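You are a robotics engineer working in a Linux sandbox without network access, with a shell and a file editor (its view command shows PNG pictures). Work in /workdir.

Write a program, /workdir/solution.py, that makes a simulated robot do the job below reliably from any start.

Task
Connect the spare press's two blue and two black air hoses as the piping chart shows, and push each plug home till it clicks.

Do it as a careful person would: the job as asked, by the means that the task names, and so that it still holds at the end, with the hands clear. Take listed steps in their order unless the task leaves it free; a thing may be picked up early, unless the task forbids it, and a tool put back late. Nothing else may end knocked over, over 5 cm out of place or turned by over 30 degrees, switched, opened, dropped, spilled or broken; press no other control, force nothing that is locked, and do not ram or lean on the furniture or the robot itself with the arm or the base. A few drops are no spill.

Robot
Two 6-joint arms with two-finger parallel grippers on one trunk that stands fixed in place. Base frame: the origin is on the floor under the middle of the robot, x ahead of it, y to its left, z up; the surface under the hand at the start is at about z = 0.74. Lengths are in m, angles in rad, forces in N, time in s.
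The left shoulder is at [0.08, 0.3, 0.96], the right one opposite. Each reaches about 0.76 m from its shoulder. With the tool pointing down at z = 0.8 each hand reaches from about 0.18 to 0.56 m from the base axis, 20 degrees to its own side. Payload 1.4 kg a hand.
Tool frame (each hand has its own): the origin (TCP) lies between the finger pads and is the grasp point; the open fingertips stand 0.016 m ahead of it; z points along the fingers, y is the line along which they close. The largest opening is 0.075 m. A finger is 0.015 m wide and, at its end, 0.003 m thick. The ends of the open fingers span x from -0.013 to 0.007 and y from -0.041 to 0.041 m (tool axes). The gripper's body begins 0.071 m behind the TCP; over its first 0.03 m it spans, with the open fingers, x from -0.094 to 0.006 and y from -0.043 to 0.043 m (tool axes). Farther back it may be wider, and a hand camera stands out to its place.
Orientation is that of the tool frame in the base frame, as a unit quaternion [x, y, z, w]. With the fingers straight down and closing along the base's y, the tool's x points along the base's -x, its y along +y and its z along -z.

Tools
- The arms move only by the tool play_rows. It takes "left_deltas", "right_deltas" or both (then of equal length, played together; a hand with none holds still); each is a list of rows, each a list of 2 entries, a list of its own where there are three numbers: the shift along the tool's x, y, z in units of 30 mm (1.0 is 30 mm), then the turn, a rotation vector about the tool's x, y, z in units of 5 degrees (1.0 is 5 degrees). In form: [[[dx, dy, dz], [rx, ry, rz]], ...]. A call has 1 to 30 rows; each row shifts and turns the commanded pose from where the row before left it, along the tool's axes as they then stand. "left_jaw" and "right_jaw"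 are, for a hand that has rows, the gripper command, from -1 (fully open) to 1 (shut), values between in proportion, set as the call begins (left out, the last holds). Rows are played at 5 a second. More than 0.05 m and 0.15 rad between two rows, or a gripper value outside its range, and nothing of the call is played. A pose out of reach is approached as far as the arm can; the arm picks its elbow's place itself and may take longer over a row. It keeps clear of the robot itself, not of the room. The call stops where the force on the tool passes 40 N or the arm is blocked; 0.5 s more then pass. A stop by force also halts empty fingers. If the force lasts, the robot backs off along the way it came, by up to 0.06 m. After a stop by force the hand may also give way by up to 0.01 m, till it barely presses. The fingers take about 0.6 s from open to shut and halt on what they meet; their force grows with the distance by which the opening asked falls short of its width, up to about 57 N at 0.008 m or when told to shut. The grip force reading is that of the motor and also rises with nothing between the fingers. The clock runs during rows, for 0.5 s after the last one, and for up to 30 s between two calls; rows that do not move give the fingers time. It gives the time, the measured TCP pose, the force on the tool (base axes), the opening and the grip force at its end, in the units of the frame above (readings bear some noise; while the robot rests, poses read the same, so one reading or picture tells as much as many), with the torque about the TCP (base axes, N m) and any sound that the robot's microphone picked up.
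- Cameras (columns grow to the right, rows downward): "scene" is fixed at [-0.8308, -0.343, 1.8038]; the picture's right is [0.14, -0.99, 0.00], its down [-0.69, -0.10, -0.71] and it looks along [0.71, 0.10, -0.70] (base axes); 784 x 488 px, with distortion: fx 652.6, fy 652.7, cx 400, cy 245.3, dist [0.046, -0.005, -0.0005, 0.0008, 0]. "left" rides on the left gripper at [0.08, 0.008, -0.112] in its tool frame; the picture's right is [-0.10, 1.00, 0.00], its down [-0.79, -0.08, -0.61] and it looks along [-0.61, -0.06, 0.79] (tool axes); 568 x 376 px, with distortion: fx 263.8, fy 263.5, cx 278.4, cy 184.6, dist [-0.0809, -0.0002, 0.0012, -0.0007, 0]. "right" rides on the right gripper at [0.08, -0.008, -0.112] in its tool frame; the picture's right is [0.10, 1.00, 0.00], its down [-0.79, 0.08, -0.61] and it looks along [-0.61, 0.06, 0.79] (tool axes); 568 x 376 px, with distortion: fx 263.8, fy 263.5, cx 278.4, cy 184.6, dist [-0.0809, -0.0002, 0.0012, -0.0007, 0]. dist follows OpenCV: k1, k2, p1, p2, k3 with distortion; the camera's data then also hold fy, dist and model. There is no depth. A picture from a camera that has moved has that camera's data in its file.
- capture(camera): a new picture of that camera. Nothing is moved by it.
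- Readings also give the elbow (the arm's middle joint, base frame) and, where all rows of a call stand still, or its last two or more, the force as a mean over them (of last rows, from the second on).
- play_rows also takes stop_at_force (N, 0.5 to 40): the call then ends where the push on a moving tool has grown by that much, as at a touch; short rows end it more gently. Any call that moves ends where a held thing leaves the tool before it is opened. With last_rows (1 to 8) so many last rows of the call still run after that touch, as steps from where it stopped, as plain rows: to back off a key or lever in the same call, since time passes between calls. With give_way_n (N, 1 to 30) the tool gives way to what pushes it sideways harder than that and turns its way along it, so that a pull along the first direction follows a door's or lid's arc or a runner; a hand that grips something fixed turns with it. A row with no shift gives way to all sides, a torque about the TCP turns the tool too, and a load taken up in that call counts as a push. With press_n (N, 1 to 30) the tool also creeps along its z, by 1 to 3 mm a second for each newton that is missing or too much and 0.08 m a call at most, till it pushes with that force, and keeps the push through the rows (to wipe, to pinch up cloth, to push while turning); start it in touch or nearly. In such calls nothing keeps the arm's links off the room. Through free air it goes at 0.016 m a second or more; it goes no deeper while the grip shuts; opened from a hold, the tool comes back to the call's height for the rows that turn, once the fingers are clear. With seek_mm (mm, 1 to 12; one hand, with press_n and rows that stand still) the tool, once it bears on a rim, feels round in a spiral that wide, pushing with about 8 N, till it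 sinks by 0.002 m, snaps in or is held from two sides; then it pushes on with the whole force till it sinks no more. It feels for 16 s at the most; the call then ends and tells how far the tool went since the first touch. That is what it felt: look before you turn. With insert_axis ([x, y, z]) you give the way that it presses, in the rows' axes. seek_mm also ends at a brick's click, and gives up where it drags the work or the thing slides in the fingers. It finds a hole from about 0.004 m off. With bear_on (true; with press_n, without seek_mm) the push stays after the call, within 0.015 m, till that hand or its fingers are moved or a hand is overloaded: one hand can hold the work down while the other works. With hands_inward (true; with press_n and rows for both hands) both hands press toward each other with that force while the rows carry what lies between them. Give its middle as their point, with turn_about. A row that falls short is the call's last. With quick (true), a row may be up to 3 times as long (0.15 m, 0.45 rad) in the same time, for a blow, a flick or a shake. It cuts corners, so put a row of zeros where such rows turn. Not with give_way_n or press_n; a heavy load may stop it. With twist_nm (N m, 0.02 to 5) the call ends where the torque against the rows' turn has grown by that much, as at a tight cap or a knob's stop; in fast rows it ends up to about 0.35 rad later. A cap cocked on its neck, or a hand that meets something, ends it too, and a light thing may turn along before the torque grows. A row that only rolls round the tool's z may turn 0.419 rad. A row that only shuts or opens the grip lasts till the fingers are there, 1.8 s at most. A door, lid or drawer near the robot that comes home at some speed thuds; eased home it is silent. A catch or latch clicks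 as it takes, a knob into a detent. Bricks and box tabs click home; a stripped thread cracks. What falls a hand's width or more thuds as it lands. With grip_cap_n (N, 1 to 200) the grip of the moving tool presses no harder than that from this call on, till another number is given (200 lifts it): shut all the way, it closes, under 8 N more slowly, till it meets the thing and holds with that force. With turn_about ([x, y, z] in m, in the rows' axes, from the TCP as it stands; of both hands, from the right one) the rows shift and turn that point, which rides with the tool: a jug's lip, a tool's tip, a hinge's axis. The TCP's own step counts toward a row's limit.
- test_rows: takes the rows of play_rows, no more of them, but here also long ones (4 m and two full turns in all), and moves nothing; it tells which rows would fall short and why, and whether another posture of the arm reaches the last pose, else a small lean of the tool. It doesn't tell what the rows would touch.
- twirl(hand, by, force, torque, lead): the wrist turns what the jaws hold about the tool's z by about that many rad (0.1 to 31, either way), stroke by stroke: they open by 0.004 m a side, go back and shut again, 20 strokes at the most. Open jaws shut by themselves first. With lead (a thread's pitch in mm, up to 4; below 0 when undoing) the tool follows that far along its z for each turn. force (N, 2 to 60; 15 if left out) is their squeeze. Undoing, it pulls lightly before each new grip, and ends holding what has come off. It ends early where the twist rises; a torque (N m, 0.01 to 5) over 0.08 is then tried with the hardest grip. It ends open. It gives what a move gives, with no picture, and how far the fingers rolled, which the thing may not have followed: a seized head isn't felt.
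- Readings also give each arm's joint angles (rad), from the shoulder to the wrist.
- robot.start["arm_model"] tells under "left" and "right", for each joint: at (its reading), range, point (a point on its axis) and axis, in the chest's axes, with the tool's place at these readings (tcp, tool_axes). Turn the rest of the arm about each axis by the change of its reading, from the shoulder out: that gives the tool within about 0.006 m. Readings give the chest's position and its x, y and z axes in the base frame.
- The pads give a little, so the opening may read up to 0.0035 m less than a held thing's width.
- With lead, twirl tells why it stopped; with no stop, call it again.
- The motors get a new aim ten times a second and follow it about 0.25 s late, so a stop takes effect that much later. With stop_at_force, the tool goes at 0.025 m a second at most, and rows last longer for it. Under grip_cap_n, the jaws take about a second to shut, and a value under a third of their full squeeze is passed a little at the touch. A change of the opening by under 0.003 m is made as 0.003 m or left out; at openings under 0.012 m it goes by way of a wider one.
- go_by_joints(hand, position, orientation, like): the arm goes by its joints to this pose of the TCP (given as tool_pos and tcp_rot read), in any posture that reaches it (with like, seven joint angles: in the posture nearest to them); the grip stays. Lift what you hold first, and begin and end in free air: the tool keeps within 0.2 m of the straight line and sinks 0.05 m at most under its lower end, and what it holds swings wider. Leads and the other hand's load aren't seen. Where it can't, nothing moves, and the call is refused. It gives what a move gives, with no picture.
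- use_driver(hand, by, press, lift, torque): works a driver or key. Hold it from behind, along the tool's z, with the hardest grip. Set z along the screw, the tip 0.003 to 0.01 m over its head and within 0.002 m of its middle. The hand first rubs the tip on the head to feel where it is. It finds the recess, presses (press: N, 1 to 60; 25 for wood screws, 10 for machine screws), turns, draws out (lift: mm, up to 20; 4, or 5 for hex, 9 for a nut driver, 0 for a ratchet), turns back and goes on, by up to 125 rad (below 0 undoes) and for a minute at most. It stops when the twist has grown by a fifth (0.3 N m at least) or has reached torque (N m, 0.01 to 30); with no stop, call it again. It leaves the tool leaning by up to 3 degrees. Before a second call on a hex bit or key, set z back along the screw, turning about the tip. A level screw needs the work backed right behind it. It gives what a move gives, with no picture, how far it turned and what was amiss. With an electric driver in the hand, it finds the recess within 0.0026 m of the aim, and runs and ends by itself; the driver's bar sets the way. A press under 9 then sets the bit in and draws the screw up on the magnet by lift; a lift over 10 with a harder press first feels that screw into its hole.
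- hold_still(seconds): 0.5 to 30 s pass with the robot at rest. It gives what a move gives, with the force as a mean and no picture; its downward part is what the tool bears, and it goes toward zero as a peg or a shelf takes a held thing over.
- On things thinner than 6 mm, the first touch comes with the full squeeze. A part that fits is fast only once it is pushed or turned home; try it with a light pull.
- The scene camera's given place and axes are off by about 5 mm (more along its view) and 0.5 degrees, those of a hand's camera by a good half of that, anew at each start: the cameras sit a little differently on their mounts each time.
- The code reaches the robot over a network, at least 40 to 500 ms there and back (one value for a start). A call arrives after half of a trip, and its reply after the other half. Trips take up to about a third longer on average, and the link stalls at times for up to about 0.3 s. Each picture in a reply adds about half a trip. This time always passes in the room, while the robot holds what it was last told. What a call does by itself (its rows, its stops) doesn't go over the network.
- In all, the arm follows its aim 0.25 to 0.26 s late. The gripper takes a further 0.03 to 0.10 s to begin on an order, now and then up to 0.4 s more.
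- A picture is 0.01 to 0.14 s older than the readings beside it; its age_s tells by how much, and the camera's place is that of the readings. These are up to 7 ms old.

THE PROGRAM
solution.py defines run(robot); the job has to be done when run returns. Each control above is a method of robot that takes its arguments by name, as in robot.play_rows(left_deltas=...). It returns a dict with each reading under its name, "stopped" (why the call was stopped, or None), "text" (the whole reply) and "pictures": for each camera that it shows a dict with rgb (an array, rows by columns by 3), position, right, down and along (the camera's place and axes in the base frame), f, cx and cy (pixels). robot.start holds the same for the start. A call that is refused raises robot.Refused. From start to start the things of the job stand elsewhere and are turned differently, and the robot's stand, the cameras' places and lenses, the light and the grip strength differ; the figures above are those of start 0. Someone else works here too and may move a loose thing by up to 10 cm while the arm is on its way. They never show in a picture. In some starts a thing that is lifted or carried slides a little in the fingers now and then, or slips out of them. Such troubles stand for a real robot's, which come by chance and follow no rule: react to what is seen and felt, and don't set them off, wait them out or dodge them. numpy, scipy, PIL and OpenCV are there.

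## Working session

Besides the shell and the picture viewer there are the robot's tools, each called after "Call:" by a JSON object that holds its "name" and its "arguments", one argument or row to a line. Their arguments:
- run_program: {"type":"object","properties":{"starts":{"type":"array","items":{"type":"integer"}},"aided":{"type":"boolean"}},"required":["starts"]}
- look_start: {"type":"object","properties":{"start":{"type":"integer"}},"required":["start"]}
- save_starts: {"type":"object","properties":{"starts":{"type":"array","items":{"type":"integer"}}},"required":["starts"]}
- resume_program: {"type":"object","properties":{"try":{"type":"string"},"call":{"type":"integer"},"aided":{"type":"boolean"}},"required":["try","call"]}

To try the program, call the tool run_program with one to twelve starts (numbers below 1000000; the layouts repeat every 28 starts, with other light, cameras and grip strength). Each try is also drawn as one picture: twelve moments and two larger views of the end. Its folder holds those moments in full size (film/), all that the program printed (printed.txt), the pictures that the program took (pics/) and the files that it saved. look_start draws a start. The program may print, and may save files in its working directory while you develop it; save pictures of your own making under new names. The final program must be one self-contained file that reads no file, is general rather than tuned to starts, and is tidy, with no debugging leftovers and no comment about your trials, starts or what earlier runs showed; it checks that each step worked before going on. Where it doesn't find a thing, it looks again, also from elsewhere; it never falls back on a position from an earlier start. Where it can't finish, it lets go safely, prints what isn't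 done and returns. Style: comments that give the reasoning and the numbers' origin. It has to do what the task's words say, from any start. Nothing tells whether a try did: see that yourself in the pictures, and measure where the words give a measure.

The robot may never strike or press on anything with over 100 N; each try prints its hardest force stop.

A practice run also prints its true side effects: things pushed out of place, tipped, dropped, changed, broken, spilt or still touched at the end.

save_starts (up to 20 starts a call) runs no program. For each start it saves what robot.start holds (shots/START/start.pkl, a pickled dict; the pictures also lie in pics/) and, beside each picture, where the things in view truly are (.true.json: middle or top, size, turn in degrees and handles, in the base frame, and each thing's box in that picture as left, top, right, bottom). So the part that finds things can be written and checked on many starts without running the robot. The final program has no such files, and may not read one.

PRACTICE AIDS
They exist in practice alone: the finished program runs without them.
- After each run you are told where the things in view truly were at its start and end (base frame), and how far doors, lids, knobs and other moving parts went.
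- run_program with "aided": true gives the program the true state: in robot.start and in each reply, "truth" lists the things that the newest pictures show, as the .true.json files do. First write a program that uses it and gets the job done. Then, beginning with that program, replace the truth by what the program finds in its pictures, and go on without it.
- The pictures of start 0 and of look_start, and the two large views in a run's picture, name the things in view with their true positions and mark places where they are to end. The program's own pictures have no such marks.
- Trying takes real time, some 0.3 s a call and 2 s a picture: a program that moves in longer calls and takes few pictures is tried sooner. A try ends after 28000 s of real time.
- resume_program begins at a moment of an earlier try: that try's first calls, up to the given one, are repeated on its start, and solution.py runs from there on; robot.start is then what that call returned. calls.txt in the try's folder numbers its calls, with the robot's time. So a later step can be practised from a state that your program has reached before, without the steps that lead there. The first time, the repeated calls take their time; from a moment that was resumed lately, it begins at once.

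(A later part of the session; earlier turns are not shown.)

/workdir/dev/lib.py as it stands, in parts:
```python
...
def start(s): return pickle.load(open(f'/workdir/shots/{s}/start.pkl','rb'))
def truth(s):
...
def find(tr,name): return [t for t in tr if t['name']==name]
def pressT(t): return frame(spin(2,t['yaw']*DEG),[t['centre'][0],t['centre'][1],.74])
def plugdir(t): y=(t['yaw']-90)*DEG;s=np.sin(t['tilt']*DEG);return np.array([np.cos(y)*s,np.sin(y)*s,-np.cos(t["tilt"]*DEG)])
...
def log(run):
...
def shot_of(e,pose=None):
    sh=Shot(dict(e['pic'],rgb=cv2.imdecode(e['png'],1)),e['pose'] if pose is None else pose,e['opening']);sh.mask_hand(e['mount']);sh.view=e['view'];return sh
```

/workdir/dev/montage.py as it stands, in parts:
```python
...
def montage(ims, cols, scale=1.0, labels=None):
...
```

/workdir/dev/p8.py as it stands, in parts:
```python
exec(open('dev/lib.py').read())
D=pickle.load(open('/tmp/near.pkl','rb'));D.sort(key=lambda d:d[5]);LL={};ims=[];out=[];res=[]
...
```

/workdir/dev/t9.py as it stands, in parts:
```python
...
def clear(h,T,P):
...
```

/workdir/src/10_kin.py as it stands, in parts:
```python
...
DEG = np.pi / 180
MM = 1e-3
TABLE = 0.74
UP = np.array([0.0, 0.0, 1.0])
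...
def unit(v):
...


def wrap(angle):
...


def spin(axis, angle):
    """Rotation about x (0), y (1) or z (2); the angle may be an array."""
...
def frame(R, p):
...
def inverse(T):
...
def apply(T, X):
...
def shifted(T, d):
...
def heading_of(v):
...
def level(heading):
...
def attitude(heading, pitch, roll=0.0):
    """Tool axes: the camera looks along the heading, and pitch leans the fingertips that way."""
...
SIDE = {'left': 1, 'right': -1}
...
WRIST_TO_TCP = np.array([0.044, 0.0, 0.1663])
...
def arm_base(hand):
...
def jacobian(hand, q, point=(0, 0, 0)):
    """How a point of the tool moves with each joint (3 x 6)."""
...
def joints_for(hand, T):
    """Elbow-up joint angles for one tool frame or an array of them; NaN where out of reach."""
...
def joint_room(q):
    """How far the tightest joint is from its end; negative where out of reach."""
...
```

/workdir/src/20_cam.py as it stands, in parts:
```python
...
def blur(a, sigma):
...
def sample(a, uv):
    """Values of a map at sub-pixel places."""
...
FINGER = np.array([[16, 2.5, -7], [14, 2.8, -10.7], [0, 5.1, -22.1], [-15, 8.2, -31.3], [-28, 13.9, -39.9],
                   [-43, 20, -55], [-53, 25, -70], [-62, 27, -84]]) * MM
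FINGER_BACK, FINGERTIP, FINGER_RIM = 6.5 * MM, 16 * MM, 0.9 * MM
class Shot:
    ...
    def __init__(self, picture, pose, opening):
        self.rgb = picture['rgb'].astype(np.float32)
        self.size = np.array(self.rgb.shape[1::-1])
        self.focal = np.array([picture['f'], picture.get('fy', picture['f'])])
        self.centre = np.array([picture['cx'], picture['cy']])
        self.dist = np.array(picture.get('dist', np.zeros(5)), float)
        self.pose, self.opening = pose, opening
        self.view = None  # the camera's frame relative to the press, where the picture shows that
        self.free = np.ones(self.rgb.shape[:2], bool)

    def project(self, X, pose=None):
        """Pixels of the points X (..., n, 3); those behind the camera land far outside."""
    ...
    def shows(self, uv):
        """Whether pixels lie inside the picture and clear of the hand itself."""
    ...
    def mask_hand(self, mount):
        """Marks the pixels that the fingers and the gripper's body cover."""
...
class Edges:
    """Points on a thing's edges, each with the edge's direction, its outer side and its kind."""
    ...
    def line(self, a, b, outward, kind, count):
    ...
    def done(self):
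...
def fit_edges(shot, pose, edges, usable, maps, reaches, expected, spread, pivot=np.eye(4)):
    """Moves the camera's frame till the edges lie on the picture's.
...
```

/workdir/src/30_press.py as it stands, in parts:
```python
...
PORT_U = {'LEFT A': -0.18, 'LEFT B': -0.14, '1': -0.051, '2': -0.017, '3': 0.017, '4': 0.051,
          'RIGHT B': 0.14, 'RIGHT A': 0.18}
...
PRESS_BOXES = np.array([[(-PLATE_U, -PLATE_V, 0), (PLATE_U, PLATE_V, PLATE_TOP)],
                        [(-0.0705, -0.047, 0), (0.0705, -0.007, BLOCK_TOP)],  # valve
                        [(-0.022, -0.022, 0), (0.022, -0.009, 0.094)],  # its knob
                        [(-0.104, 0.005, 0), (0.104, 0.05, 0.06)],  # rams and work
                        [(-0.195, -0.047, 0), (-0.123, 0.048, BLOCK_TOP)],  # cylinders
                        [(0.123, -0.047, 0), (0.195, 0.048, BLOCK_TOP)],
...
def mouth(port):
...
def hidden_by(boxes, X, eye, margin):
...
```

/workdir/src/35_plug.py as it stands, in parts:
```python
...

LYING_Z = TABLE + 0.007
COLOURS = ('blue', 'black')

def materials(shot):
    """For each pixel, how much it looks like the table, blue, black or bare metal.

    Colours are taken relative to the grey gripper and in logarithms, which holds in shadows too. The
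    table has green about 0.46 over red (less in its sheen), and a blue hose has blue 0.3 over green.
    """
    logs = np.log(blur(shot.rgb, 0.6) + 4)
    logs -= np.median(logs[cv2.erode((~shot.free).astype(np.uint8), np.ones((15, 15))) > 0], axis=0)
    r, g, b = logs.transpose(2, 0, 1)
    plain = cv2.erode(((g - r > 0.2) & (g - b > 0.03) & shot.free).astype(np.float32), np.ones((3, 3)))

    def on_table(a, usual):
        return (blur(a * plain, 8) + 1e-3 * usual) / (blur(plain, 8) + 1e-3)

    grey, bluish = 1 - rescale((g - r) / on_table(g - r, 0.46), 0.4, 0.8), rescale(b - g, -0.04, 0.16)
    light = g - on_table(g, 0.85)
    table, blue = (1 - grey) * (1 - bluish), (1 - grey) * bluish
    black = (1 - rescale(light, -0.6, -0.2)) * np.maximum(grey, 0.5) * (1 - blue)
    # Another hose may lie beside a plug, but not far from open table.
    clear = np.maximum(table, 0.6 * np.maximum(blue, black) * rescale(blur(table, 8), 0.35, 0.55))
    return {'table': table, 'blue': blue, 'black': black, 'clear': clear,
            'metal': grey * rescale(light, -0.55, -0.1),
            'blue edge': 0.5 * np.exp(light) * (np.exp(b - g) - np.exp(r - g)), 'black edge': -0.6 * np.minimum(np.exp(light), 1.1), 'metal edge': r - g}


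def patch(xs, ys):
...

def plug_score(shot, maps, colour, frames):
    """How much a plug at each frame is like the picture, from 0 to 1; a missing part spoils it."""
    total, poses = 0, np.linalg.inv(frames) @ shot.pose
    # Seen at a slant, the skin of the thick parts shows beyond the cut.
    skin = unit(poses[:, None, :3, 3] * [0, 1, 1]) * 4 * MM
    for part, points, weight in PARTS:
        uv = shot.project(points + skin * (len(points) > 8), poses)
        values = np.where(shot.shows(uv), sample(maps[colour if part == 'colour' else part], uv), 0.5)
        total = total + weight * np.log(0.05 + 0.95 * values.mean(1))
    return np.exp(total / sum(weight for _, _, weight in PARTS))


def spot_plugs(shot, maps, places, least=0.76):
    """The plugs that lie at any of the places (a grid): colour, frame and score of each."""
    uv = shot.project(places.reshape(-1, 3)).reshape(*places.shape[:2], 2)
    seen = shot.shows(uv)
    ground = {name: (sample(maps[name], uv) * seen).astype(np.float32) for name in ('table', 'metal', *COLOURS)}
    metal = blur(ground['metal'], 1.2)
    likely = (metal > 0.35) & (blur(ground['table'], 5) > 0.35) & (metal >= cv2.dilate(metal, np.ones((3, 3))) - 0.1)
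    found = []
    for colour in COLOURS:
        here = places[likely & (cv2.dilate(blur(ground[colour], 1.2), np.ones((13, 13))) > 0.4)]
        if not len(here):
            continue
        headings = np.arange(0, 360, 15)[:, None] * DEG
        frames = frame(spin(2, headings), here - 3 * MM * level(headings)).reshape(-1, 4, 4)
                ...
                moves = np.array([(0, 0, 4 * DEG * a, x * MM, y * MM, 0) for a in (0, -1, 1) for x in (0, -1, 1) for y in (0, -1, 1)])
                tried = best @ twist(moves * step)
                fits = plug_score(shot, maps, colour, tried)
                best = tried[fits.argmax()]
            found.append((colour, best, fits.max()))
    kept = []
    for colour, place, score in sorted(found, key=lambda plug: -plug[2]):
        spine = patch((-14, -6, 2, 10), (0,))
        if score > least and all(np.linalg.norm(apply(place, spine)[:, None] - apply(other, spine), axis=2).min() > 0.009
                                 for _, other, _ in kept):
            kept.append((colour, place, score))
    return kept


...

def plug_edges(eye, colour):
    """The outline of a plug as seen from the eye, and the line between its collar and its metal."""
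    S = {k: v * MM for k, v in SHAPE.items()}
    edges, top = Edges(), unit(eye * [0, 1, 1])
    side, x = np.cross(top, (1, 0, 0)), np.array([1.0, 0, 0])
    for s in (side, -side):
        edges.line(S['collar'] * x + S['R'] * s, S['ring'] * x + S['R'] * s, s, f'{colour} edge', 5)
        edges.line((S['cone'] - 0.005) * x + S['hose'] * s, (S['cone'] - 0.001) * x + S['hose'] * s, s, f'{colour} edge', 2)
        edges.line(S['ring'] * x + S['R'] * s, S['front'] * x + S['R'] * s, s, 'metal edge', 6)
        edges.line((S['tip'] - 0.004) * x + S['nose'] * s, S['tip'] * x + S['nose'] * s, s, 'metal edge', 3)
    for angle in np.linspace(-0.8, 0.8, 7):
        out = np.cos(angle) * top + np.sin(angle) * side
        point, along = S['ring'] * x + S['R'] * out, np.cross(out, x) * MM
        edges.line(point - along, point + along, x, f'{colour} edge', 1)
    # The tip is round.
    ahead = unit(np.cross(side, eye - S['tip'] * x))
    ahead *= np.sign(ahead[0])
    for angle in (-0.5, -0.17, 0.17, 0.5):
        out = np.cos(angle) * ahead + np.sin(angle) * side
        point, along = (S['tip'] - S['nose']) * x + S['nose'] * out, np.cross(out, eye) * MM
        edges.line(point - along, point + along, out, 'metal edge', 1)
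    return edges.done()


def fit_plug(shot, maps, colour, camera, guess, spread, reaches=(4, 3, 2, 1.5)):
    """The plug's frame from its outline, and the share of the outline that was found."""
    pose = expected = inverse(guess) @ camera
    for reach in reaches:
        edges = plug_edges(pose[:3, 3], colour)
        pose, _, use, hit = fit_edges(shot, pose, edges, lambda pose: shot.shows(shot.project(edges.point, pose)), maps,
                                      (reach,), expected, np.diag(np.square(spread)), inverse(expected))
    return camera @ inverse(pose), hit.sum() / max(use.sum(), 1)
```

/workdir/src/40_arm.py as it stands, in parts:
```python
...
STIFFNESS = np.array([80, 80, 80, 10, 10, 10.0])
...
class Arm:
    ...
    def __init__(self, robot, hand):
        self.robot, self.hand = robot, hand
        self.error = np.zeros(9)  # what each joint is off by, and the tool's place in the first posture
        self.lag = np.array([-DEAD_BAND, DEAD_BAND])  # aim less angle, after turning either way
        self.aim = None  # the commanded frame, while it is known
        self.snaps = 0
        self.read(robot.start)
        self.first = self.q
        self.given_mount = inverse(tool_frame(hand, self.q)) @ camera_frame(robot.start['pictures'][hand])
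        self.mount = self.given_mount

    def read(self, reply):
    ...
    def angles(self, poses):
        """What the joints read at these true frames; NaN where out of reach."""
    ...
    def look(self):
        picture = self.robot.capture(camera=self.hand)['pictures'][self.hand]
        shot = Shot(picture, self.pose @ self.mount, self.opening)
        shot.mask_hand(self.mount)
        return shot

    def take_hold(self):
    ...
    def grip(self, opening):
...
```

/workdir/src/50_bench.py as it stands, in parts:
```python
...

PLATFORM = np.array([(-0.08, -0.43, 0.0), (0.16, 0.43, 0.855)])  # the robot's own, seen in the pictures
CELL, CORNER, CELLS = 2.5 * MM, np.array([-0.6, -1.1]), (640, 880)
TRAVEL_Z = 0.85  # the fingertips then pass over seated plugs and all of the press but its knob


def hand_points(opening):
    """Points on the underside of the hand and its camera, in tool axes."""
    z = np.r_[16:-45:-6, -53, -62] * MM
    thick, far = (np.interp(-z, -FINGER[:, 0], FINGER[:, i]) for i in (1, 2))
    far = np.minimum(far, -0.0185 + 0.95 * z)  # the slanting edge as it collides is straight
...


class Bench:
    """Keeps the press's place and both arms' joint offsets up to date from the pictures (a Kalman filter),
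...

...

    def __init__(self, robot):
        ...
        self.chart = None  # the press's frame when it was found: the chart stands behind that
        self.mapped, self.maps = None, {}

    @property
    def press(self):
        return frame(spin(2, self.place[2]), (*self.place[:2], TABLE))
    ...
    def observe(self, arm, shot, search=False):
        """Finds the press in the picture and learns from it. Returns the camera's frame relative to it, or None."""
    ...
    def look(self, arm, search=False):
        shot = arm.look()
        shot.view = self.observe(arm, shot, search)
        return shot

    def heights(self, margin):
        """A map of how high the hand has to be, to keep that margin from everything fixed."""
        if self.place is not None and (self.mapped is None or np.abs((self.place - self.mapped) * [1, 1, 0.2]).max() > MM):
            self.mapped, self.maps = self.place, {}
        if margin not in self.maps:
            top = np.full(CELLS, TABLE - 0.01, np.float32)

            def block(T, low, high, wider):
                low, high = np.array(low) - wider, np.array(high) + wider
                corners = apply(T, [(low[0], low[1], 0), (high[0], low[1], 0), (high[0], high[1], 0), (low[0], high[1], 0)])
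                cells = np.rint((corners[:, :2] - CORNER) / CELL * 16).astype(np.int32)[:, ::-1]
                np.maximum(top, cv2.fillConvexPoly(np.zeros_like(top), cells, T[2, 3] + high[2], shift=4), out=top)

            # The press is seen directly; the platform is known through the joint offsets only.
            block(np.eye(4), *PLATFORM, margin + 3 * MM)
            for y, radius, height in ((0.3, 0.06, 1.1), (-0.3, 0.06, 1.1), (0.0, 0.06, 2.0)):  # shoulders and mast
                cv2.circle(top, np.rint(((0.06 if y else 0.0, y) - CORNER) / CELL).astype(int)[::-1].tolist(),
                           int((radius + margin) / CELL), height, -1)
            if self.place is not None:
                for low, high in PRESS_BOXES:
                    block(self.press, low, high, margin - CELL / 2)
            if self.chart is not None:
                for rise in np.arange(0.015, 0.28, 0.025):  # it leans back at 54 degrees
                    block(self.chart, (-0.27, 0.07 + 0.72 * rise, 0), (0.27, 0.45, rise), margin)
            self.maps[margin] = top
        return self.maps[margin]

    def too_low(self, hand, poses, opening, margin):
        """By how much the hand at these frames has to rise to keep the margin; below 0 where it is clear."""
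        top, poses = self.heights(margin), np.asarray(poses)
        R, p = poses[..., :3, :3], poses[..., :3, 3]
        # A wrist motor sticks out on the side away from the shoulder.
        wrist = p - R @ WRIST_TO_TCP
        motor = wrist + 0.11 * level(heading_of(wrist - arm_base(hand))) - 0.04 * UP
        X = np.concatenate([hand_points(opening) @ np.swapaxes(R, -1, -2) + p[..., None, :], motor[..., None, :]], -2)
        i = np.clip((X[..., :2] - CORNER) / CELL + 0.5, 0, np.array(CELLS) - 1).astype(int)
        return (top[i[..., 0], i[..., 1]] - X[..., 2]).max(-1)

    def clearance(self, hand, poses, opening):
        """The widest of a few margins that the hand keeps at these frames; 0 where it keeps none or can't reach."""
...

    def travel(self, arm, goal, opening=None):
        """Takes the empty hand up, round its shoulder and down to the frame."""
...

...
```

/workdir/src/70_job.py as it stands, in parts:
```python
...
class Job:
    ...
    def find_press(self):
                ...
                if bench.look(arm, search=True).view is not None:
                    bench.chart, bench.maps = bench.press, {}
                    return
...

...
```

```bash
cd /workdir; python3 - <<'E'
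s=open('src/35_plug.py').read()
a=s.index('SHAPE = ')
s=s[:a]+'''def plug_edges(eye, colour):
    """The outline of a plug as seen from the eye, and the line between its collar and its metal."""
    edges, top = Edges(), unit(eye * [0, 1, 1])
    side, x = np.cross(top, (1, 0, 0)), np.array([1.0, 0, 0])
    for s in (side, -side):
        for back, front, radius, kind, count in ((-0.028, -0.024, HOSE_R, colour, 2), (-0.0165, COLLAR_END, PLUG_R, colour, 5),
                                                 (-0.005, 0.01, PLUG_R, 'metal', 5), (TIP - 0.004, TIP, NOSE_R, 'metal', 3)):
            edges.line(back * x + radius * s, front * x + radius * s, s, f'{kind} edge', count)
    for angle in np.linspace(-0.8, 0.8, 7):
        out = np.cos(angle) * top + np.sin(angle) * side
        point, along = COLLAR_END * x + PLUG_R * out, np.cross(out, x) * MM
        edges.line(point - along, point + along, x, f'{colour} edge', 1)
    ahead = unit(np.cross(side, eye - TIP * x))
    ahead *= np.sign(ahead[0])
    for angle in (-0.5, -0.17, 0.17, 0.5):  # the tip is round
        out = np.cos(angle) * ahead + np.sin(angle) * side
        point, along = (TIP - NOSE_R) * x + NOSE_R * out, np.cross(out, eye) * MM
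        edges.line(point - along, point + along, out, 'metal edge', 1)
    return edges.done()


def fit_plug(shot, colour, camera, guess, spread, reaches=(4, 3, 2, 1.5)):
    """The plug's frame from its outline, and the share of the outline that was found.

    spread is how far off the guess may be: in roll, tilt and heading, then along, across and in height.
    """
    pose = expected = inverse(guess) @ camera
    for reach in reaches:
        edges = plug_edges(pose[:3, 3], colour)
        pose, _, use, hit = fit_edges(shot, pose, edges, lambda pose: shot.shows(shot.project(edges.point, pose)),
                                      shot.maps, (reach,), expected, np.diag(np.square(spread)), inverse(expected))
    return camera @ inverse(pose), hit.sum() / max(use.sum(), 20)


class Plug:
    """A loose plug as last seen, with the best places for the fingers beside it."""

    def __init__(self, shot, colour, pose, score):
        self.colour, self.pose, self.score = colour, pose, score
        self.range = np.linalg.norm(pose[:3, 3] - shot.pose[:3, 3])
        offsets, self.faces, self.crowding = np.arange(8, 21), [], 0
        for s in (1, -1):
            uv = shot.project(apply(pose, patch(range(-18, 7, 3), s * offsets) - 3 * MM * UP))
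            taken = np.where(shot.shows(uv), 1 - sample(shot.maps['table'], uv), 0.1).reshape(-1, len(offsets))
            taken = np.sort(taken, axis=0)[-4:].mean(0)
            # A fingertip needs 3 mm and some play; what lies between it and the plug would be pinched along.
            costs = [taken[i:i + 6].mean() + 0.5 * taken[1:i + 1].max(initial=0) + 0.015 * (6 - i) for i in range(7)]
            self.faces.append(s * (offsets[np.argmin(costs)] + 1) * MM)
            self.crowding += min(costs)

    @property
    def place(self):
        return self.pose[:3, 3]
'''
s=s.replace('''LYING_Z = TABLE + 0.007
''','''TIP, COLLAR_END, PLUG_R, NOSE_R, HOSE_R = 0.02, -0.008, 5.85 * MM, 2.2 * MM, 2.9 * MM  # from close pictures
LYING_Z = TABLE + 0.007
''')
s=s.replace("def plug_score(shot, maps, colour, frames)","def plug_score(shot, colour, frames)").replace("sample(maps[colour if","sample(shot.maps[colour if")
s=s.replace("plug_score(shot, maps,","plug_score(shot,").replace("def spot_plugs(shot, maps, places, least=0.76):","def spot_plugs(shot, places, ground, least=0.76):")
a=s.index('    """The plugs that lie at any');b=s.index("    metal = blur(ground['metal']")
s=s[:a]+'''    """The plugs that lie at any of the places (a grid), given what material shows at each."""\n'''+s[b:]
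s=s.replace('''                                 for _, other, _ in kept):
            kept.append((colour, place, score))''','''                                 for other in kept):
            kept.append(Plug(shot, colour, place, score))''').replace("apply(other, spine)","apply(other.pose, spine)")
open('src/35_plug.py','w').write(s)

s=open('src/20_cam.py').read()
s=s.replace("        self.free = np.ones(self.rgb.shape[:2], bool)\n","        self.free = np.ones(self.rgb.shape[:2], bool)\n        self.maps = None  # what material each pixel shows\n")
open('src/20_cam.py','w').write(s)
s=open('src/40_arm.py').read()
s=s.replace("        shot.mask_hand(self.mount)\n","        shot.mask_hand(self.mount)\n        shot.maps = materials(shot)\n")
open('src/40_arm.py','w').write(s)

s=open('src/50_bench.py').read()
s=s.replace("PLATFORM = np.array([(-0.08, -0.43, 0.0), (0.16, 0.43, 0.855)])","PLATFORM = np.array([(-0.08, -0.43, 0.8), (0.16, 0.43, 0.855)])")
s=s.replace('''TRAVEL_Z = 0.85''','''GRID = np.dstack([*np.moveaxis(CORNER + CELL * np.moveaxis(np.indices(CELLS), 0, -1), -1, 0), np.full(CELLS, LYING_Z)])
TRAVEL_Z = 0.85''')
s=s.replace('''def hand_points(''','''def cells_of(X):
    i = np.clip((X[..., :2] - CORNER) / CELL + 0.5, 0, np.array(CELLS) - 1).astype(int)
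    return i[..., 0], i[..., 1]


def hand_points(''')
s=s.replace('''        i = np.clip((X[..., :2] - CORNER) / CELL + 0.5, 0, np.array(CELLS) - 1).astype(int)
        return (top[i[..., 0], i[..., 1]] - X[..., 2]).max(-1)''','''        return (top[cells_of(X)] - X[..., 2]).max(-1)''')
s=s.replace('''        self.mapped, self.maps = None, {}
''','''        self.mapped, self.maps = None, {}
        self.loose = []
        self.ground = {name: np.zeros(CELLS, np.float32) for name in ('seen', 'table', *COLOURS)}  # as last seen
''')
s=s.replace('''        shot.view = self.observe(arm, shot, search)
        return shot
''','''        shot.view = self.observe(arm, shot, search)
        if self.place is not None and arm.held is None:
            self.note_table(shot)
        return shot

    def in_sight(self, shot, X):
        """Which points the picture shows, near enough and not behind the press or the platform."""
        eye, back = shot.pose[:3, 3], inverse(self.press)
        seen = shot.shows(shot.project(X)) & (np.linalg.norm(X - eye, axis=1) < min(0.52, 2.4 * (eye[2] - TABLE)))
        seen[seen] = ~hidden_by(PLATFORM[None], X[seen], eye, 4 * MM)
        seen[seen] = ~hidden_by(PRESS_BOXES[1:], apply(back, X[seen]), apply(back, eye), MM)
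        return seen

    def note_table(self, shot):
        """Enters what lies on the table in this picture, in place of what was known there."""
        low, high = (cells_of(shot.pose[:3, 3] + d) for d in (-0.42, 0.42))
        window = np.s_[low[0]:high[0], low[1]:high[1]]
        places = GRID[window]
        seen = self.in_sight(shot, places.reshape(-1, 3)).reshape(places.shape[:2])
        uv, ground = shot.project(places[seen]), {}
        for name in ('table', 'metal', *COLOURS):
            ground[name] = np.zeros(seen.shape, np.float32)
            ground[name][seen] = sample(shot.maps[name], uv)
        for name, known in self.ground.items():
            known[window][seen] = ground[name][seen] if name in ground else 1
        old = [plug for plug in self.loose if not self.in_sight(shot, apply(plug.pose, patch((-32, 0, 30), (-14, 14)))).all()]
        new = [plug for plug in spot_plugs(shot, places, ground) if not self.is_seated(shot, plug)]
        for plug in new:
            same = [other for other in old if other.colour == plug.colour and np.linalg.norm(other.place - plug.place) < 0.03]
            if same:
                old.remove(min(same, key=lambda other: np.linalg.norm(other.place - plug.place)))
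        self.loose = old + new

    def is_seated(self, shot, plug):
        """Whether what was taken for a plug on the table is one in a port, in the same line of sight."""
        eye = shot.pose[:3, 3]
        return any(np.linalg.norm(np.cross(apply(self.press, mouth(port) - [0, 0.01, 0]) - eye, unit(plug.place - eye))) < 0.012
                   for port in self.plugged)
''')
open('src/50_bench.py','w').write(s)
s=open('src/40_arm.py').read()
s=s.replace("        self.snaps = 0\n","        self.snaps = 0\n        self.held = None  # the frame of what the fingers hold, in tool axes\n")
open('src/40_arm.py','w').write(s)
s=open('dev/lib.py').read()
s=s.replace("sh.view=e['view'];","sh.view=e['view'];sh.maps=materials(sh);")
s+='''
def draw_ground(b,tr=None,sc=1):
    g=b.ground;im=np.dstack([g['blue']*255+g['seen']*40,g['table']*110+g['seen']*40+g['blue']*120,g['black']*200+g['seen']*40]).clip(0,255).astype(np.uint8)
    def poly(X,c): cv2.polylines(im,[np.c_[cells_of(X)][:,::-1].astype(np.int32)],True,c,1)
    for lo,hi in PRESS_BOXES[:1]: poly(apply(b.press,[(lo[0],lo[1],0),(hi[0],lo[1],0),(hi[0],hi[1],0),(lo[0],hi[1],0)]),(255,255,255))
    lo,hi=PLATFORM;poly(np.array([(lo[0],lo[1],0),(hi[0],lo[1],0),(hi[0],hi[1],0),(lo[0],hi[1],0)]),(0,255,255))
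    for p in b.loose: poly(apply(p.pose,patch((-20,),(-6,6)).tolist()+[(.025,0,0)]),(255,255,255))
    return cv2.resize(im[::-1,::-1][50:-80,60:-60],None,fx=sc,fy=sc,interpolation=cv2.INTER_AREA)
class FakeRobot:
    def __init__(s,n): s.start=start(n)
'''
open('dev/lib.py','w').write(s)
E
cat > dev/p9.py <<'E'
exec(open('dev/lib.py').read())
ims=[]
for run in ('019_start32','019_start39','019_start46','019_start55'):
    b=Bench(FakeRobot(0));t0=time.time()
    for e in log(run)[:13]:
        if e['place'] is None: continue
        b.place=e['place'];b.note_table(shot_of(e))
    print(run,time.time()-t0,[(p.colour[2],round(p.score,2),round(p.crowding,2)) for p in b.loose])
    ims.append(draw_ground(b,sc=.75))
cv2.imwrite('/tmp/a.png',montage(ims,2))
E
python3 dev/p9.py | sed 's/np.float64//g;s/np.float32//g'
```

```text
019_start32 1.4612030982971191 [('u', (0.96), (0.94)), ('a', (0.94), (0.05)), ('a', (0.94), (0.18)), ('a', (0.97), (0.02)), ('a', (0.96), (0.24)), ('u', (0.92), (1.1)), ('u', (0.96), (0.6)), ('u', (0.82), (0.15))]
019_start39 1.4998090267181396 [('a', (0.98), (0.39)), ('a', (0.97), (0.25)), ('a', (0.93), (0.75)), ('a', (0.86), (1.04)), ('u', (1.0), (0.28)), ('u', (1.0), (0.03)), ('u', (0.87), (1.09)), ('u', (0.98), (0.16))]
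019_start46 1.5934243202209473 [('a', (0.96), (0.38)), ('a', (0.92), (0.43)), ('a', (0.9), (0.35)), ('a', (0.86), (0.47)), ('u', (1.0), (0.0)), ('u', (0.88), (1.09)), ('u', (1.0), (0.0)), ('u', (1.0), (0.13))]
019_start55 1.495643138885498 [('a', (0.93), (1.25)), ('a', (0.98), (0.37)), ('a', (0.98), (0.18)), ('a', (0.82), (1.09)), ('u', (0.94), (0.15)), ('u', (1.0), (0.01)), ('u', (0.87), (0.15)), ('u', (0.79), (1.54))]
```

View /tmp/a.png

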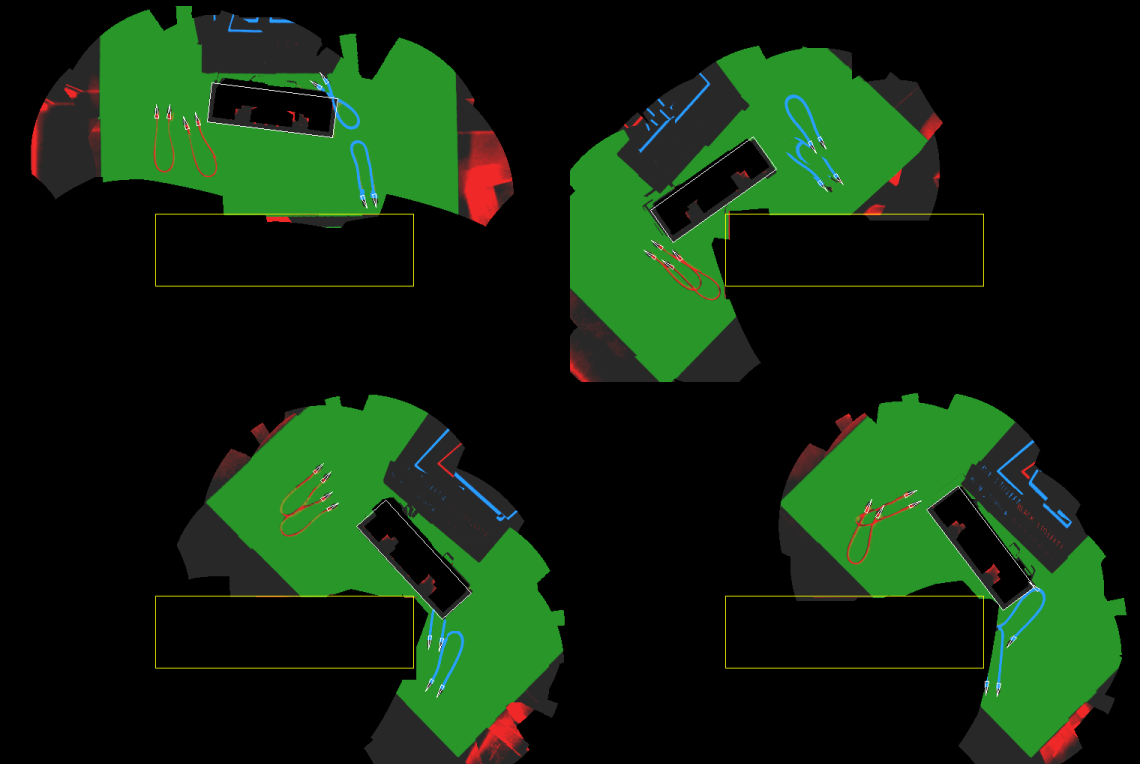

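```bash
cd /workdir; cat > src/60_plan.py <<'E'


# ---------------------------------------------------------------- planning holds

PAD = np.array([-3, 0, 10]) * MM  # the middle of the line along which the pads meet a lying plug
HOME = 0.01  # how deep the nose goes into a port
SEAT_PITCHES = np.array([15, 19, 11, 23]) * DEG  # less brings the fingers against the press, more the camera down


def grip_frame(place, heading, flip, pitch):
    """The tool's frame round a lying plug, with the fingertips on the table. With flip, the hand faces its hose."""
    R = attitude(heading + flip * np.pi, pitch)
    p = place - (1.5 + 1.5 * flip) * MM * level(np.asarray(heading)) - R @ PAD
    p[..., 2] = TABLE + FINGERTIP * np.cos(pitch) + FINGER_BACK * np.abs(np.sin(pitch))
    return frame(R, p)


def usual_hold(flip, pitch):
    """A plug's frame in tool axes after such a grip."""
    place = np.array([0, 0, LYING_Z])
    return inverse(grip_frame(place, 0.0, flip, pitch)) @ frame(np.eye(3), place)


def port_frame(port, depth):
    """A plug's frame in the press's, with its tip that far inside the port."""
    return frame(spin(2, np.pi / 2), mouth(port) + np.multiply.outer(np.asarray(depth) - TIP, [0, 1, 0]))


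def seat_room(bench, hand, port, held):
    """The hand's clearance while it seats a plug held so; 0 if it can't."""
    poses = bench.press @ port_frame(port, [-0.008, 0, HOME]) @ inverse(held)
    q = bench.arms[hand].angles(poses[-1])
    if joint_room(q) < 0.06:
        return 0
    aim = q + jacobian(hand, q, held[:3, 3]).T @ bench.press[:3, 1] * 22 / STIFFNESS
    return bench.clearance(hand, poses, 0.014).min() * (joint_room(aim + [0, 0, 0.15, 0, 0, 0]) > 0.03)
E
cat > dev/p10.py <<'E'
exec(open('dev/lib.py').read())
for s in range(28):
    b=Bench(FakeRobot(s));t=find(truth(s),'spare press')[0]
    for a in b.arms.values(): a.error[:]=0
    out=[]
    for back in (0,.015,.025,.035):
        T=shifted(pressT(t),pressT(t)[:3,1]*back);b.place=np.r_[T[:2,3],t['yaw']*DEG]
        row=[]
        for port in PORT_U:
            r={h:max(seat_room(b,h,port,usual_hold(0,p)) for p in SEAT_PITCHES[:3]) for h in SIDE}
            row.append(''.join(h[0].upper() if v>.004 else h[0] if v>0 else '' for h,v in r.items()) or '-')
        out.append(' '.join(row))
        if all(x!=x.lower() for x in row): break
    print(s,'  |  '.join(out))
E
python3 dev/p10.py
```

```text
0 R R R R R - r r  |  R R R R R r R R  |  R R R R R R R R
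1 L - - l L L L L  |  L l - l L L L L  |  L l l l L L L L  |  L L l L L L L L
2 L L LR LR LR LR R R
3 R R R R r - - r  |  R R R R R - - r  |  R R R R R r r R  |  R R R R R R R R
4 L L L LR LR LR LR LR
5 R R R R R - - -  |  R R R R R r r r  |  R R R R R R r R  |  R R R R R R R R
6 L L LR LR LR LR LR R
7 L LR LR LR LR LR R R
8 L L L LR LR LR R R
9 L L - - - - L L  |  L L - - - - L L  |  L L - - - - L L  |  L L - l - l L L
10 L L LR LR LR LR R R
11 L L - - - - L L  |  L L - - - - L L  |  L L - l - - L L  |  L L l l l l L L
12 R R R R R r - r  |  R R R R R R r r  |  R R R R R R R R
13 L l - - - - L L  |  L L - - - l L L  |  L L - - - l L L  |  L L l - - L L L
14 R R R - - - r R  |  R R R r - - R R  |  R R R r - r R R  |  R R R R r r R R
15 L L LR LR LR LR R R
16 R R R R - - - r  |  R R R R r - - R  |  R R R R r - - R  |  R R R R R - r R
17 L L - - - l L L  |  L L L l l L L L  |  L L L L L L L L
18 R R R R - - - R  |  R R R R r - R R  |  R R R R r - r R  |  R R R R R r r R
19 L L LR LR LR LR R R
20 R R - - - - R R  |  R R r - - - R R  |  R R R - - r R R  |  R R R r r R R R
21 L L - - - - L L  |  L L - l - - L L  |  L L - L - - L L  |  L L l l l l L L
22 R R R r - - r R  |  R R R R r - r R  |  R R R R R r R R  |  R R R R R R R R
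23 L L LR LR LR LR R R
24 L L LR LR LR LR R R
25 R R R r - - - R  |  R R R R - - - R  |  R R R R r - r R  |  R R R R r r r R
26 L L - - l L L L  |  L L l l L L L L  |  L L L L L L L L
27 R R R R R r - -  |  R R R R R R - -  |  R R R R R R - r  |  R R R R R R r r
```

```bash
cd /workdir; python3 - <<'E'
s=open('src/60_plan.py').read()
a=s.index('PAD = ');b=s.index('def usual_hold')
s=s[:a]+'''HOME = 0.01  # how deep the nose goes into a port
SEAT_PITCHES = np.array([12, 6, 18]) * DEG


def grip_frame(place, heading, flip, pitch):
    """The tool's frame round a lying plug, with the fingertips on the table. With flip, the hand faces its hose.

    The more upright the fingers, the farther back they must hold for their slanting edges to clear the press.
    """
    behind = 3 * MM - 0.01 * pitch if flip else 0.012 - 0.019 * max(pitch, 0)
    p = place - behind * level(np.asarray(heading))
    p[..., 2] = TABLE + FINGERTIP * np.cos(pitch) + FINGER_BACK * np.abs(np.sin(pitch))
    return frame(attitude(heading + flip * np.pi, pitch), p)


'''+s[b:]
open('src/60_plan.py','w').write(s)
E
cat > dev/p10.py <<'E'
exec(open('dev/lib.py').read())
def sd(X,box):
    d=np.maximum(box[0]-X,X-box[1]);return np.linalg.norm(np.maximum(d,0),axis=-1)+np.minimum(d.max(-1),0)
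H=hand_points(.013)
for p in (0,3,6,12,18):
    print(p,[round(1e3*min(sd(apply(port_frame(port,.01)@inverse(usual_hold(0,p*DEG)),H),bx).min() for bx in PRESS_BOXES),1) for port in PORT_U])
for s in range(28):
    t=find(truth(s),'spare press')[0];c=find(truth(s),'piping chart')[0];T0=pressT(t)
    if abs(T0[1,3])<.2: continue
    h='left' if T0[1,3]>0 else 'right'
    corner=apply(inverse(T0),(.16,.43*SIDE[h],0))
    CT=pressT(c);gap=apply(inverse(T0)@CT,[(-.21,-.0965,0),(.21,-.0965,0)])
    out=[]
    for p in (3,6,12):
        for back in np.arange(0,.08,.002):
            T=shifted(T0,T0[:3,1]*back)
            Ps=[T@port_frame(port,d)@inverse(usual_hold(0,p*DEG)) for port in PORT_U for d in (-.005,)]
            if min(sd(apply(P,H),PLATFORM).min() for P in Ps)>.005: break
        out.append((round(back*1e3),round(float(min(joint_room(joints_for(h,P)) for P in Ps)),2)))
    print(s,h[0],(corner[:2]*1e3).round(),out,'chart',(gap[:,:2]*1e3).round().ravel())
E
python3 dev/p10.py | sed 's/np.float64//g'
```

```text
0 [(4.0), (4.0), (4.0), (4.0), (4.0), (4.0), (4.0), (4.0)]
3 [(5.5), (5.5), (5.5), (5.5), (5.5), (5.5), (5.5), (5.5)]
6 [(6.7), (6.7), (6.7), (6.7), (6.7), (6.7), (6.7), (6.7)]
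12 [(6.8), (6.8), (6.8), (6.8), (6.8), (6.8), (6.8), (6.8)]
18 [(7.2), (7.2), (7.2), (7.2), (7.2), (7.2), (7.2), (7.2)]
0 r [ 129. -118.] [(0, 0.48), (0, 0.44), (0, 0.36)] chart [-122.  155.  294.   97.]
1 l [-79. -92.] [(18, 0.49), (20, 0.46), (22, 0.38)] chart [-191.  166.  222.   86.]
3 r [117. -95.] [(14, 0.48), (16, 0.44), (18, 0.36)] chart [-164.  127.  255.   97.]Traceback (most recent call last):
  File "/workdir/dev/p10.py", line 8, in <module>
    t=find(truth(s),'spare press')[0];c=find(truth(s),'piping chart')[0];T0=pressT(t)
                                        ~~~~~~~~~~~~~~~~~~~~~~~~~~~~~^^^
IndexError: list index out of range
```

```bash
cd /workdir; sed -i "s/c=find(truth(s),'piping chart')\[0\]/c=(find(truth(s),'piping chart')+[t])[0]/" dev/p10.py; python3 dev/p10.py | sed 's/np.float64//g' | tail -18
```

```text
0 r [ 129. -118.] [(0, 0.48), (0, 0.44), (0, 0.36)] chart [-122.  155.  294.   97.]
1 l [-79. -92.] [(18, 0.49), (20, 0.46), (22, 0.38)] chart [-191.  166.  222.   86.]
3 r [117. -95.] [(14, 0.48), (16, 0.44), (18, 0.36)] chart [-164.  127.  255.   97.]
5 r [ 139. -101.] [(4, 0.46), (6, 0.43), (10, 0.36)] chart [-179.  200.  227.   91.]
9 l [-24. -81.] [(30, 0.47), (30, 0.43), (34, 0.35)] chart [-170.  112.  246.  171.]
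11 l [-20. -91.] [(20, 0.46), (22, 0.43), (26, 0.36)] chart [-149.   95.  262.  183.]
12 r [ 123. -106.] [(4, 0.49), (4, 0.45), (4, 0.37)] chart [-213.  107.  207.  100.]
13 l [-44. -77.] [(34, 0.48), (34, 0.43), (38, 0.36)] chart [-173.  143.  245.  179.]
14 r [ 67. -94.] [(16, 0.47), (16, 0.43), (16, 0.34)] chart [-201.  154.  216.  110.]
16 r [ 91. -77.] [(30, 0.48), (32, 0.45), (36, 0.38)] chart [-271.  130.  149.  115.]
17 l [ -34. -111.] [(0, 0.47), (0, 0.42), (0, 0.34)] chart [-184.  102.  232.  161.]
18 r [ 82. -87.] [(24, 0.49), (26, 0.45), (30, 0.38)] chart [-266.  108.  151.  159.]
20 r [ 60. -94.] [(12, 0.44), (14, 0.4), (18, 0.33)] chart [-173.  203.  233.   94.]
21 l [-14. -90.] [(22, 0.46), (22, 0.42), (28, 0.36)] chart [-165.   98.  246.  185.]
22 r [  83. -100.] [(10, 0.47), (14, 0.44), (18, 0.37)] chart [-206.  145.  211.   94.]
25 r [ 87. -85.] [(26, 0.48), (28, 0.44), (32, 0.37)] chart [-193.  175.  221.  102.]
26 l [ -48. -104.] [(6, 0.49), (8, 0.45), (14, 0.39)] chart [-191.  140.  225.   81.]
27 r [134. -88.] [(16, 0.46), (18, 0.43), (22, 0.35)] chart [-211.   81.  205.  140.]
```

```bash
cd /workdir; python3 - <<'E'
s=open('src/50_bench.py').read()
a=s.index('    def heights(self');b=s.index('    def travel(self')
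s=s[:a]+'''    def fixtures(self):
        """Everything that the hands must keep off: a frame, and boxes in it."""
        known = [(np.eye(4), ROBOT_BOXES)]
        if self.place is not None:
            known.append((self.press, PRESS_BOXES))
        if self.chart is not None:
            known.append((self.chart, CHART_BOXES))
        return known

    def gaps(self, X):
        """For each box of the fixtures: how far the points lie beside it, and how far above its top."""
        for T, boxes in self.fixtures():
            x, y, z = np.moveaxis(apply(inverse(T), X).astype(np.float32), -1, 0)
            for low, high in boxes.astype(np.float32):
                across, along = np.maximum(low[0] - x, x - high[0]), np.maximum(low[1] - y, y - high[1])
                yield np.hypot(across.clip(0), along.clip(0)) + np.maximum(across, along).clip(max=0), z - high[2]

    def too_low(self, hand, poses, opening, margin):
        """By how much the hand at these frames has to rise to keep the margin; below 0 where it is clear."""
        return np.max([np.where(beside < margin, margin - above, -1).max(-1)
                       for beside, above in self.gaps(hand_points(hand, poses, opening))], axis=0)

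    def room(self, X):
        """How far points are from the nearest fixture."""
        return np.min([np.maximum(beside, above) for beside, above in self.gaps(X)], axis=0)

    def clearance(self, hand, poses, opening):
        """How far the hand at these frames is from the nearest fixture; -1 where the arm can't reach."""
        kept = np.full(poses.shape[:-2], -1.0)
        reached = joint_room(self.arms[hand].angles(poses)) > 0.05
        kept[reached] = self.room(hand_points(hand, poses[reached], opening)).min(-1)
        return kept

'''+s[b:]
s=s.replace('''        self.mapped, self.maps = None, {}
''','')
a=s.index('def hand_points(');b=s.index('class Bench')
s=s[:a]+'''def hand_points(hand, poses, opening):
    """Points on the underside of the hand and its camera at these frames."""
    z = np.r_[16:-45:-6, -53, -62] * MM
    thick, far = (np.interp(-z, -FINGER[:, 0], FINGER[:, i]) for i in (1, 2))
    far = np.minimum(far, -0.0185 + 0.95 * z)  # the slanting edge as it collides is straight
    points = [np.c_[FINGER_BACK + (far - FINGER_BACK) * k, s * (opening / 2 + thick * (1 - 0.7 * k)), z]
              for s in (-1, 1) for k in (0, 0.5, 1)]
    points.append([(x, y, -0.071) for x in np.linspace(-0.094, 0.006, 5) for y in (-0.05, -0.025, 0, 0.025, 0.05)])
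    ball = unit([(x, y, z) for x in (-1, 0, 1) for y in (-1, 0, 1) for z in (0, 1) if x or y or z])
    points += [(0.084, 0, -0.117) + 0.022 * ball, [(0.03, 0, -0.11), (0.05, 0, -0.11)]]
    R, p = poses[..., :3, :3], poses[..., :3, 3]
    # A wrist motor sticks out on the side away from the shoulder.
    wrist = p - R @ WRIST_TO_TCP
    motor = wrist + 0.11 * level(heading_of(wrist - arm_base(hand))) - 0.04 * UP
    return np.concatenate([np.vstack(points) @ np.swapaxes(R, -1, -2) + p[..., None, :], motor[..., None, :]], -2)


'''+s[b:]
s=s.replace('''CELL, CORNER, CELLS''','''ROBOT_BOXES = np.array([PLATFORM, [(-0.06, -0.06, 0), (0.06, 0.06, 2.0)],  # with its mast and shoulders
                        *([(0.01, y - 0.05, 0), (0.11, y + 0.05, 1.1)] for y in (-0.3, 0.3))])
# The chart stands somewhere within these, in the press's frame. It leans back at 54 degrees.
CHART_BOXES = np.array([[(-0.27, 0.07 + 0.72 * rise, 0), (0.27, 0.45, rise)] for rise in np.arange(0.015, 0.28, 0.025)])
CELL, CORNER, CELLS''',1)
open('src/50_bench.py','w').write(s)
s=open('src/70_job.py').read()
s=s.replace("bench.chart, bench.maps = bench.press, {}","bench.chart = bench.press")
open('src/70_job.py','w').write(s)
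s=open('src/60_plan.py').read()
s=s.replace("def grip_frame(place, heading, flip, pitch):","def grip_frame(place, heading, flip, pitch, roll=0.0):").replace("attitude(heading + flip * np.pi, pitch)","attitude(heading + flip * np.pi, pitch, roll)")
open('src/60_plan.py','w').write(s)
E
cat > dev/p11.py <<'E'
exec(open('dev/lib.py').read())
for s in range(28):
    b=Bench(FakeRobot(s));tr=truth(s);t=find(tr,'spare press')[0];T=pressT(t);b.place=np.r_[T[:2,3],t['yaw']*DEG];b.chart=b.press
    row=[]
    for t in sorted([t for t in tr if 'plug' in t['name']],key=lambda t:apply(inverse(T),t['centre'])[0]):
        c=np.array(t['centre']);hd=heading_of(plugdir(t));txt=''
        for h in SIDE:
            for flip in (0,1):
                cl={(p,r):b.clearance(h,grip_frame(c,hd,flip,p*DEG,r*DEG)[None],.026)[0] for p in (-10,0,6,12,18,28) for r in (0,-10,10)}
                seat=max(v for (p,r),v in cl.items() if r==0 and 0<p<20)>.008;flat=max(v for (p,r),v in cl.items() if r==0)>.008;anyy=max(cl.values())>.008
                if anyy: txt+=h[0]+('S' if seat and not flip else 'fb'[flip] if flat else 'fb'[flip]+'~')
        u,v,_=apply(inverse(T),c)*100
        row.append('%s%d,%d,%d:%s'%(t['name'][2],u,v,wrap(hd-b.place[2]-np.pi/2)/DEG,txt or '--'))
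    print(s,' '.join(row))
E
python3 dev/p11.py
```

```text
0 a-36,7,-14:rf~rb a-32,6,-22:rSrb a-30,-7,-4:lSrSrb a-26,-7,-13:lSrSrb u23,-21,150:rb u27,-22,158:rb u29,-34,128:rb u32,-36,137:rSrb
1 a-40,3,-9:lSlb a-36,3,-18:lSlb a-29,0,-31:lSlb a-25,-1,-38:lSlb u27,-21,156:lflbrb u30,-34,166:lSlbrb u31,-22,163:lSlbrb u34,-34,170:lSlbrb
2 a-37,0,-8:lS a-33,0,-15:lS a-30,-11,-24:lS a-26,-12,-31:lS u18,-18,131:lbrSrb u21,-21,153:lb~rb u26,-29,175:rb u30,-29,176:rb
3 a-39,3,-6:rf~rb a-35,2,-14:rSrb a-29,0,-19:rSrb a-25,-2,-27:rSrb u28,-8,144:rb u32,-10,153:rb u35,-31,-167:rSrb u38,-30,-158:rSrb
4 a-38,-5,4:lS a-34,-5,-3:lS a-28,-8,24:lS a-24,-6,17:lS u13,10,-117:-- u15,13,-135:-- u33,-26,-148:rb u37,-25,-155:rb
5 a-36,4,-9:rf~rb a-32,3,-18:rSrb a-28,-1,-9:rSrb a-24,-2,-18:rSrb u29,-12,129:rb u33,-14,137:rb u34,-33,170:rSrb u38,-33,176:rSrb
6 a-39,-3,3:lS a-35,-3,-4:lS a-29,-5,-1:lS a-24,-5,-9:lS u27,-10,145:lb~rf~rb u31,-12,153:rb u37,-23,170:rb u41,-23,177:rb
7 a-42,-2,1:lS a-38,-2,-6:lS a-33,0,-13:lS a-29,-1,-19:lS u22,-32,164:rb u26,-32,170:rb u29,-25,176:rb u32,-26,176:rb
8 a-44,-31,85:lS a-42,-20,52:lS a-32,-7,18:lS a-28,-6,19:lS u31,-14,134:rf~rb u34,-16,142:rb u37,-28,156:rb u41,-29,164:rb
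9 a-35,-12,-9:lSlb a-31,-12,-18:lSlb a-29,-6,0:lSlb a-25,-6,-6:lSlb u34,-15,-152:lSlbrb u37,-13,-143:lSlbrb u38,-22,165:lSlbrb u42,-22,172:lSlbrb
10 a-44,2,-6:lS a-39,2,-13:lS a-31,-11,-11:lS a-27,-11,-18:lS u29,-23,-170:rb u30,-31,-171:rb u33,-22,-158:rb u34,-30,-164:rb
11 a-29,-5,11:lS a-26,-11,11:lSlb a-25,-4,6:lS a-22,-10,2:lSlb u30,-19,176:lSlbrb u34,-19,-176:lSlbrb u35,-7,165:lbrb u38,-7,168:lbrb
12 a-39,-1,-2:rf~rb a-35,-1,-10:rSrb a-31,-9,-20:lfrSrb a-27,-10,-27:lfrSrb u29,-16,164:rb u35,-16,176:rSrb u37,-29,-153:rSrb u40,-27,-145:rSrb
13 a-38,-1,2:lSlb a-34,-1,-6:lSlb a-28,-2,-4:lSlb a-23,-2,-13:lSlb u28,-5,-162:lSlbrb u31,-25,171:lSlbrb u32,-3,-151:lSlbrb~ u35,-25,-180:lSlbrb
14 a-44,4,-9:rf~rb a-40,3,-17:rSrb a-35,-1,0:rSrb a-31,0,-7:rSrb u21,-27,168:-- u22,-21,170:rb u25,-27,176:rf~rb~ u27,-21,178:rfrb
15 a-42,-4,-2:lS a-38,-4,-9:lS a-31,-10,21:lS a-28,-8,13:lS u28,-7,140:rb u30,-28,140:rb u32,-9,149:rb u34,-30,148:rb
16 a-43,-4,2:rfrb a-39,-3,-4:rSrb a-35,-16,40:lSrS a-32,-13,31:lfrS u21,-7,144:-- u27,-23,158:-- u31,-24,164:rf~rb~ u37,-7,-160:rSrb
17 a-38,-7,4:lSlb a-34,-7,-2:lSlb a-30,-6,13:lS a-26,-5,4:lS u30,-25,-170:lflbrb u33,-24,-162:lSlbrb u40,-14,176:lSlbrb u45,-14,-175:lSlbrb
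18 a-44,-2,0:rfrb a-40,-2,-8:rSrb a-35,-6,-14:rSrb a-31,-7,-21:rSrb u23,-14,-132:rf~rb~ u26,-12,-129:rSrb u33,-24,-168:rSrb u37,-23,-160:rSrb
19 a-40,1,-8:lS a-36,1,-14:lS a-28,-1,4:lS a-24,0,-4:lS u21,-16,146:lb~rb u26,-18,158:rb u34,-31,-158:rb u38,-30,-159:rb
20 a-45,-3,17:lSrS a-41,-2,9:lSrS a-36,0,9:lfrS a-32,0,1:lf~rS u19,-34,162:-- u23,-34,168:rSrb u23,-18,-45:rf u27,-17,-175:rSrb
21 a-36,-7,8:lSlb a-32,-6,0:lSlb a-27,-7,0:lSlb a-23,-7,-6:lf~lb u31,-11,-171:lSlbrb u35,-9,-162:lSlbrb u40,-18,173:lSlbrb u44,-18,-179:lSlbrb
22 a-42,2,-8:rf~rb a-38,2,-15:rSrb a-29,0,-13:rSrb a-25,0,-20:rSrb u33,-11,-176:rSrb u37,-10,-167:rSrb
23 a-41,-9,-4:lS a-37,-10,-13:lS a-30,-6,5:lS a-26,-6,-2:lS u28,-31,-166:rb u30,-20,176:rb u31,-29,-155:rb u32,-20,178:rb
24 a-39,7,-13:lS a-35,6,-21:lS a-30,1,-6:lS a-26,1,-15:lS u23,-24,-179:rb u27,-23,-173:rb u30,-32,153:rb u34,-33,162:rb
25 a-42,3,-6:rfrb a-38,3,-13:rSrb a-35,3,0:rS a-30,3,-7:rSrb u24,-17,157:rb u27,-30,158:rb~ u28,-18,166:rb u31,-31,165:rSrb
26 a-37,0,-8:lSlb a-33,0,-15:lSlb a-27,-9,-18:lSlb a-23,-10,-27:lSlb u27,-28,132:lbrb u30,-12,144:lbrb~ u31,-31,140:lflbrb u33,-14,152:lbrb
27 a-33,-21,30:lSrSrb~ a-29,-19,20:lSrSrb a-28,-7,-15:rSrb a-25,-8,-13:rSrb u24,-12,169:rb u30,-10,-168:rf~rb u38,-26,-136:rf~ u40,-23,-132:rS
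```

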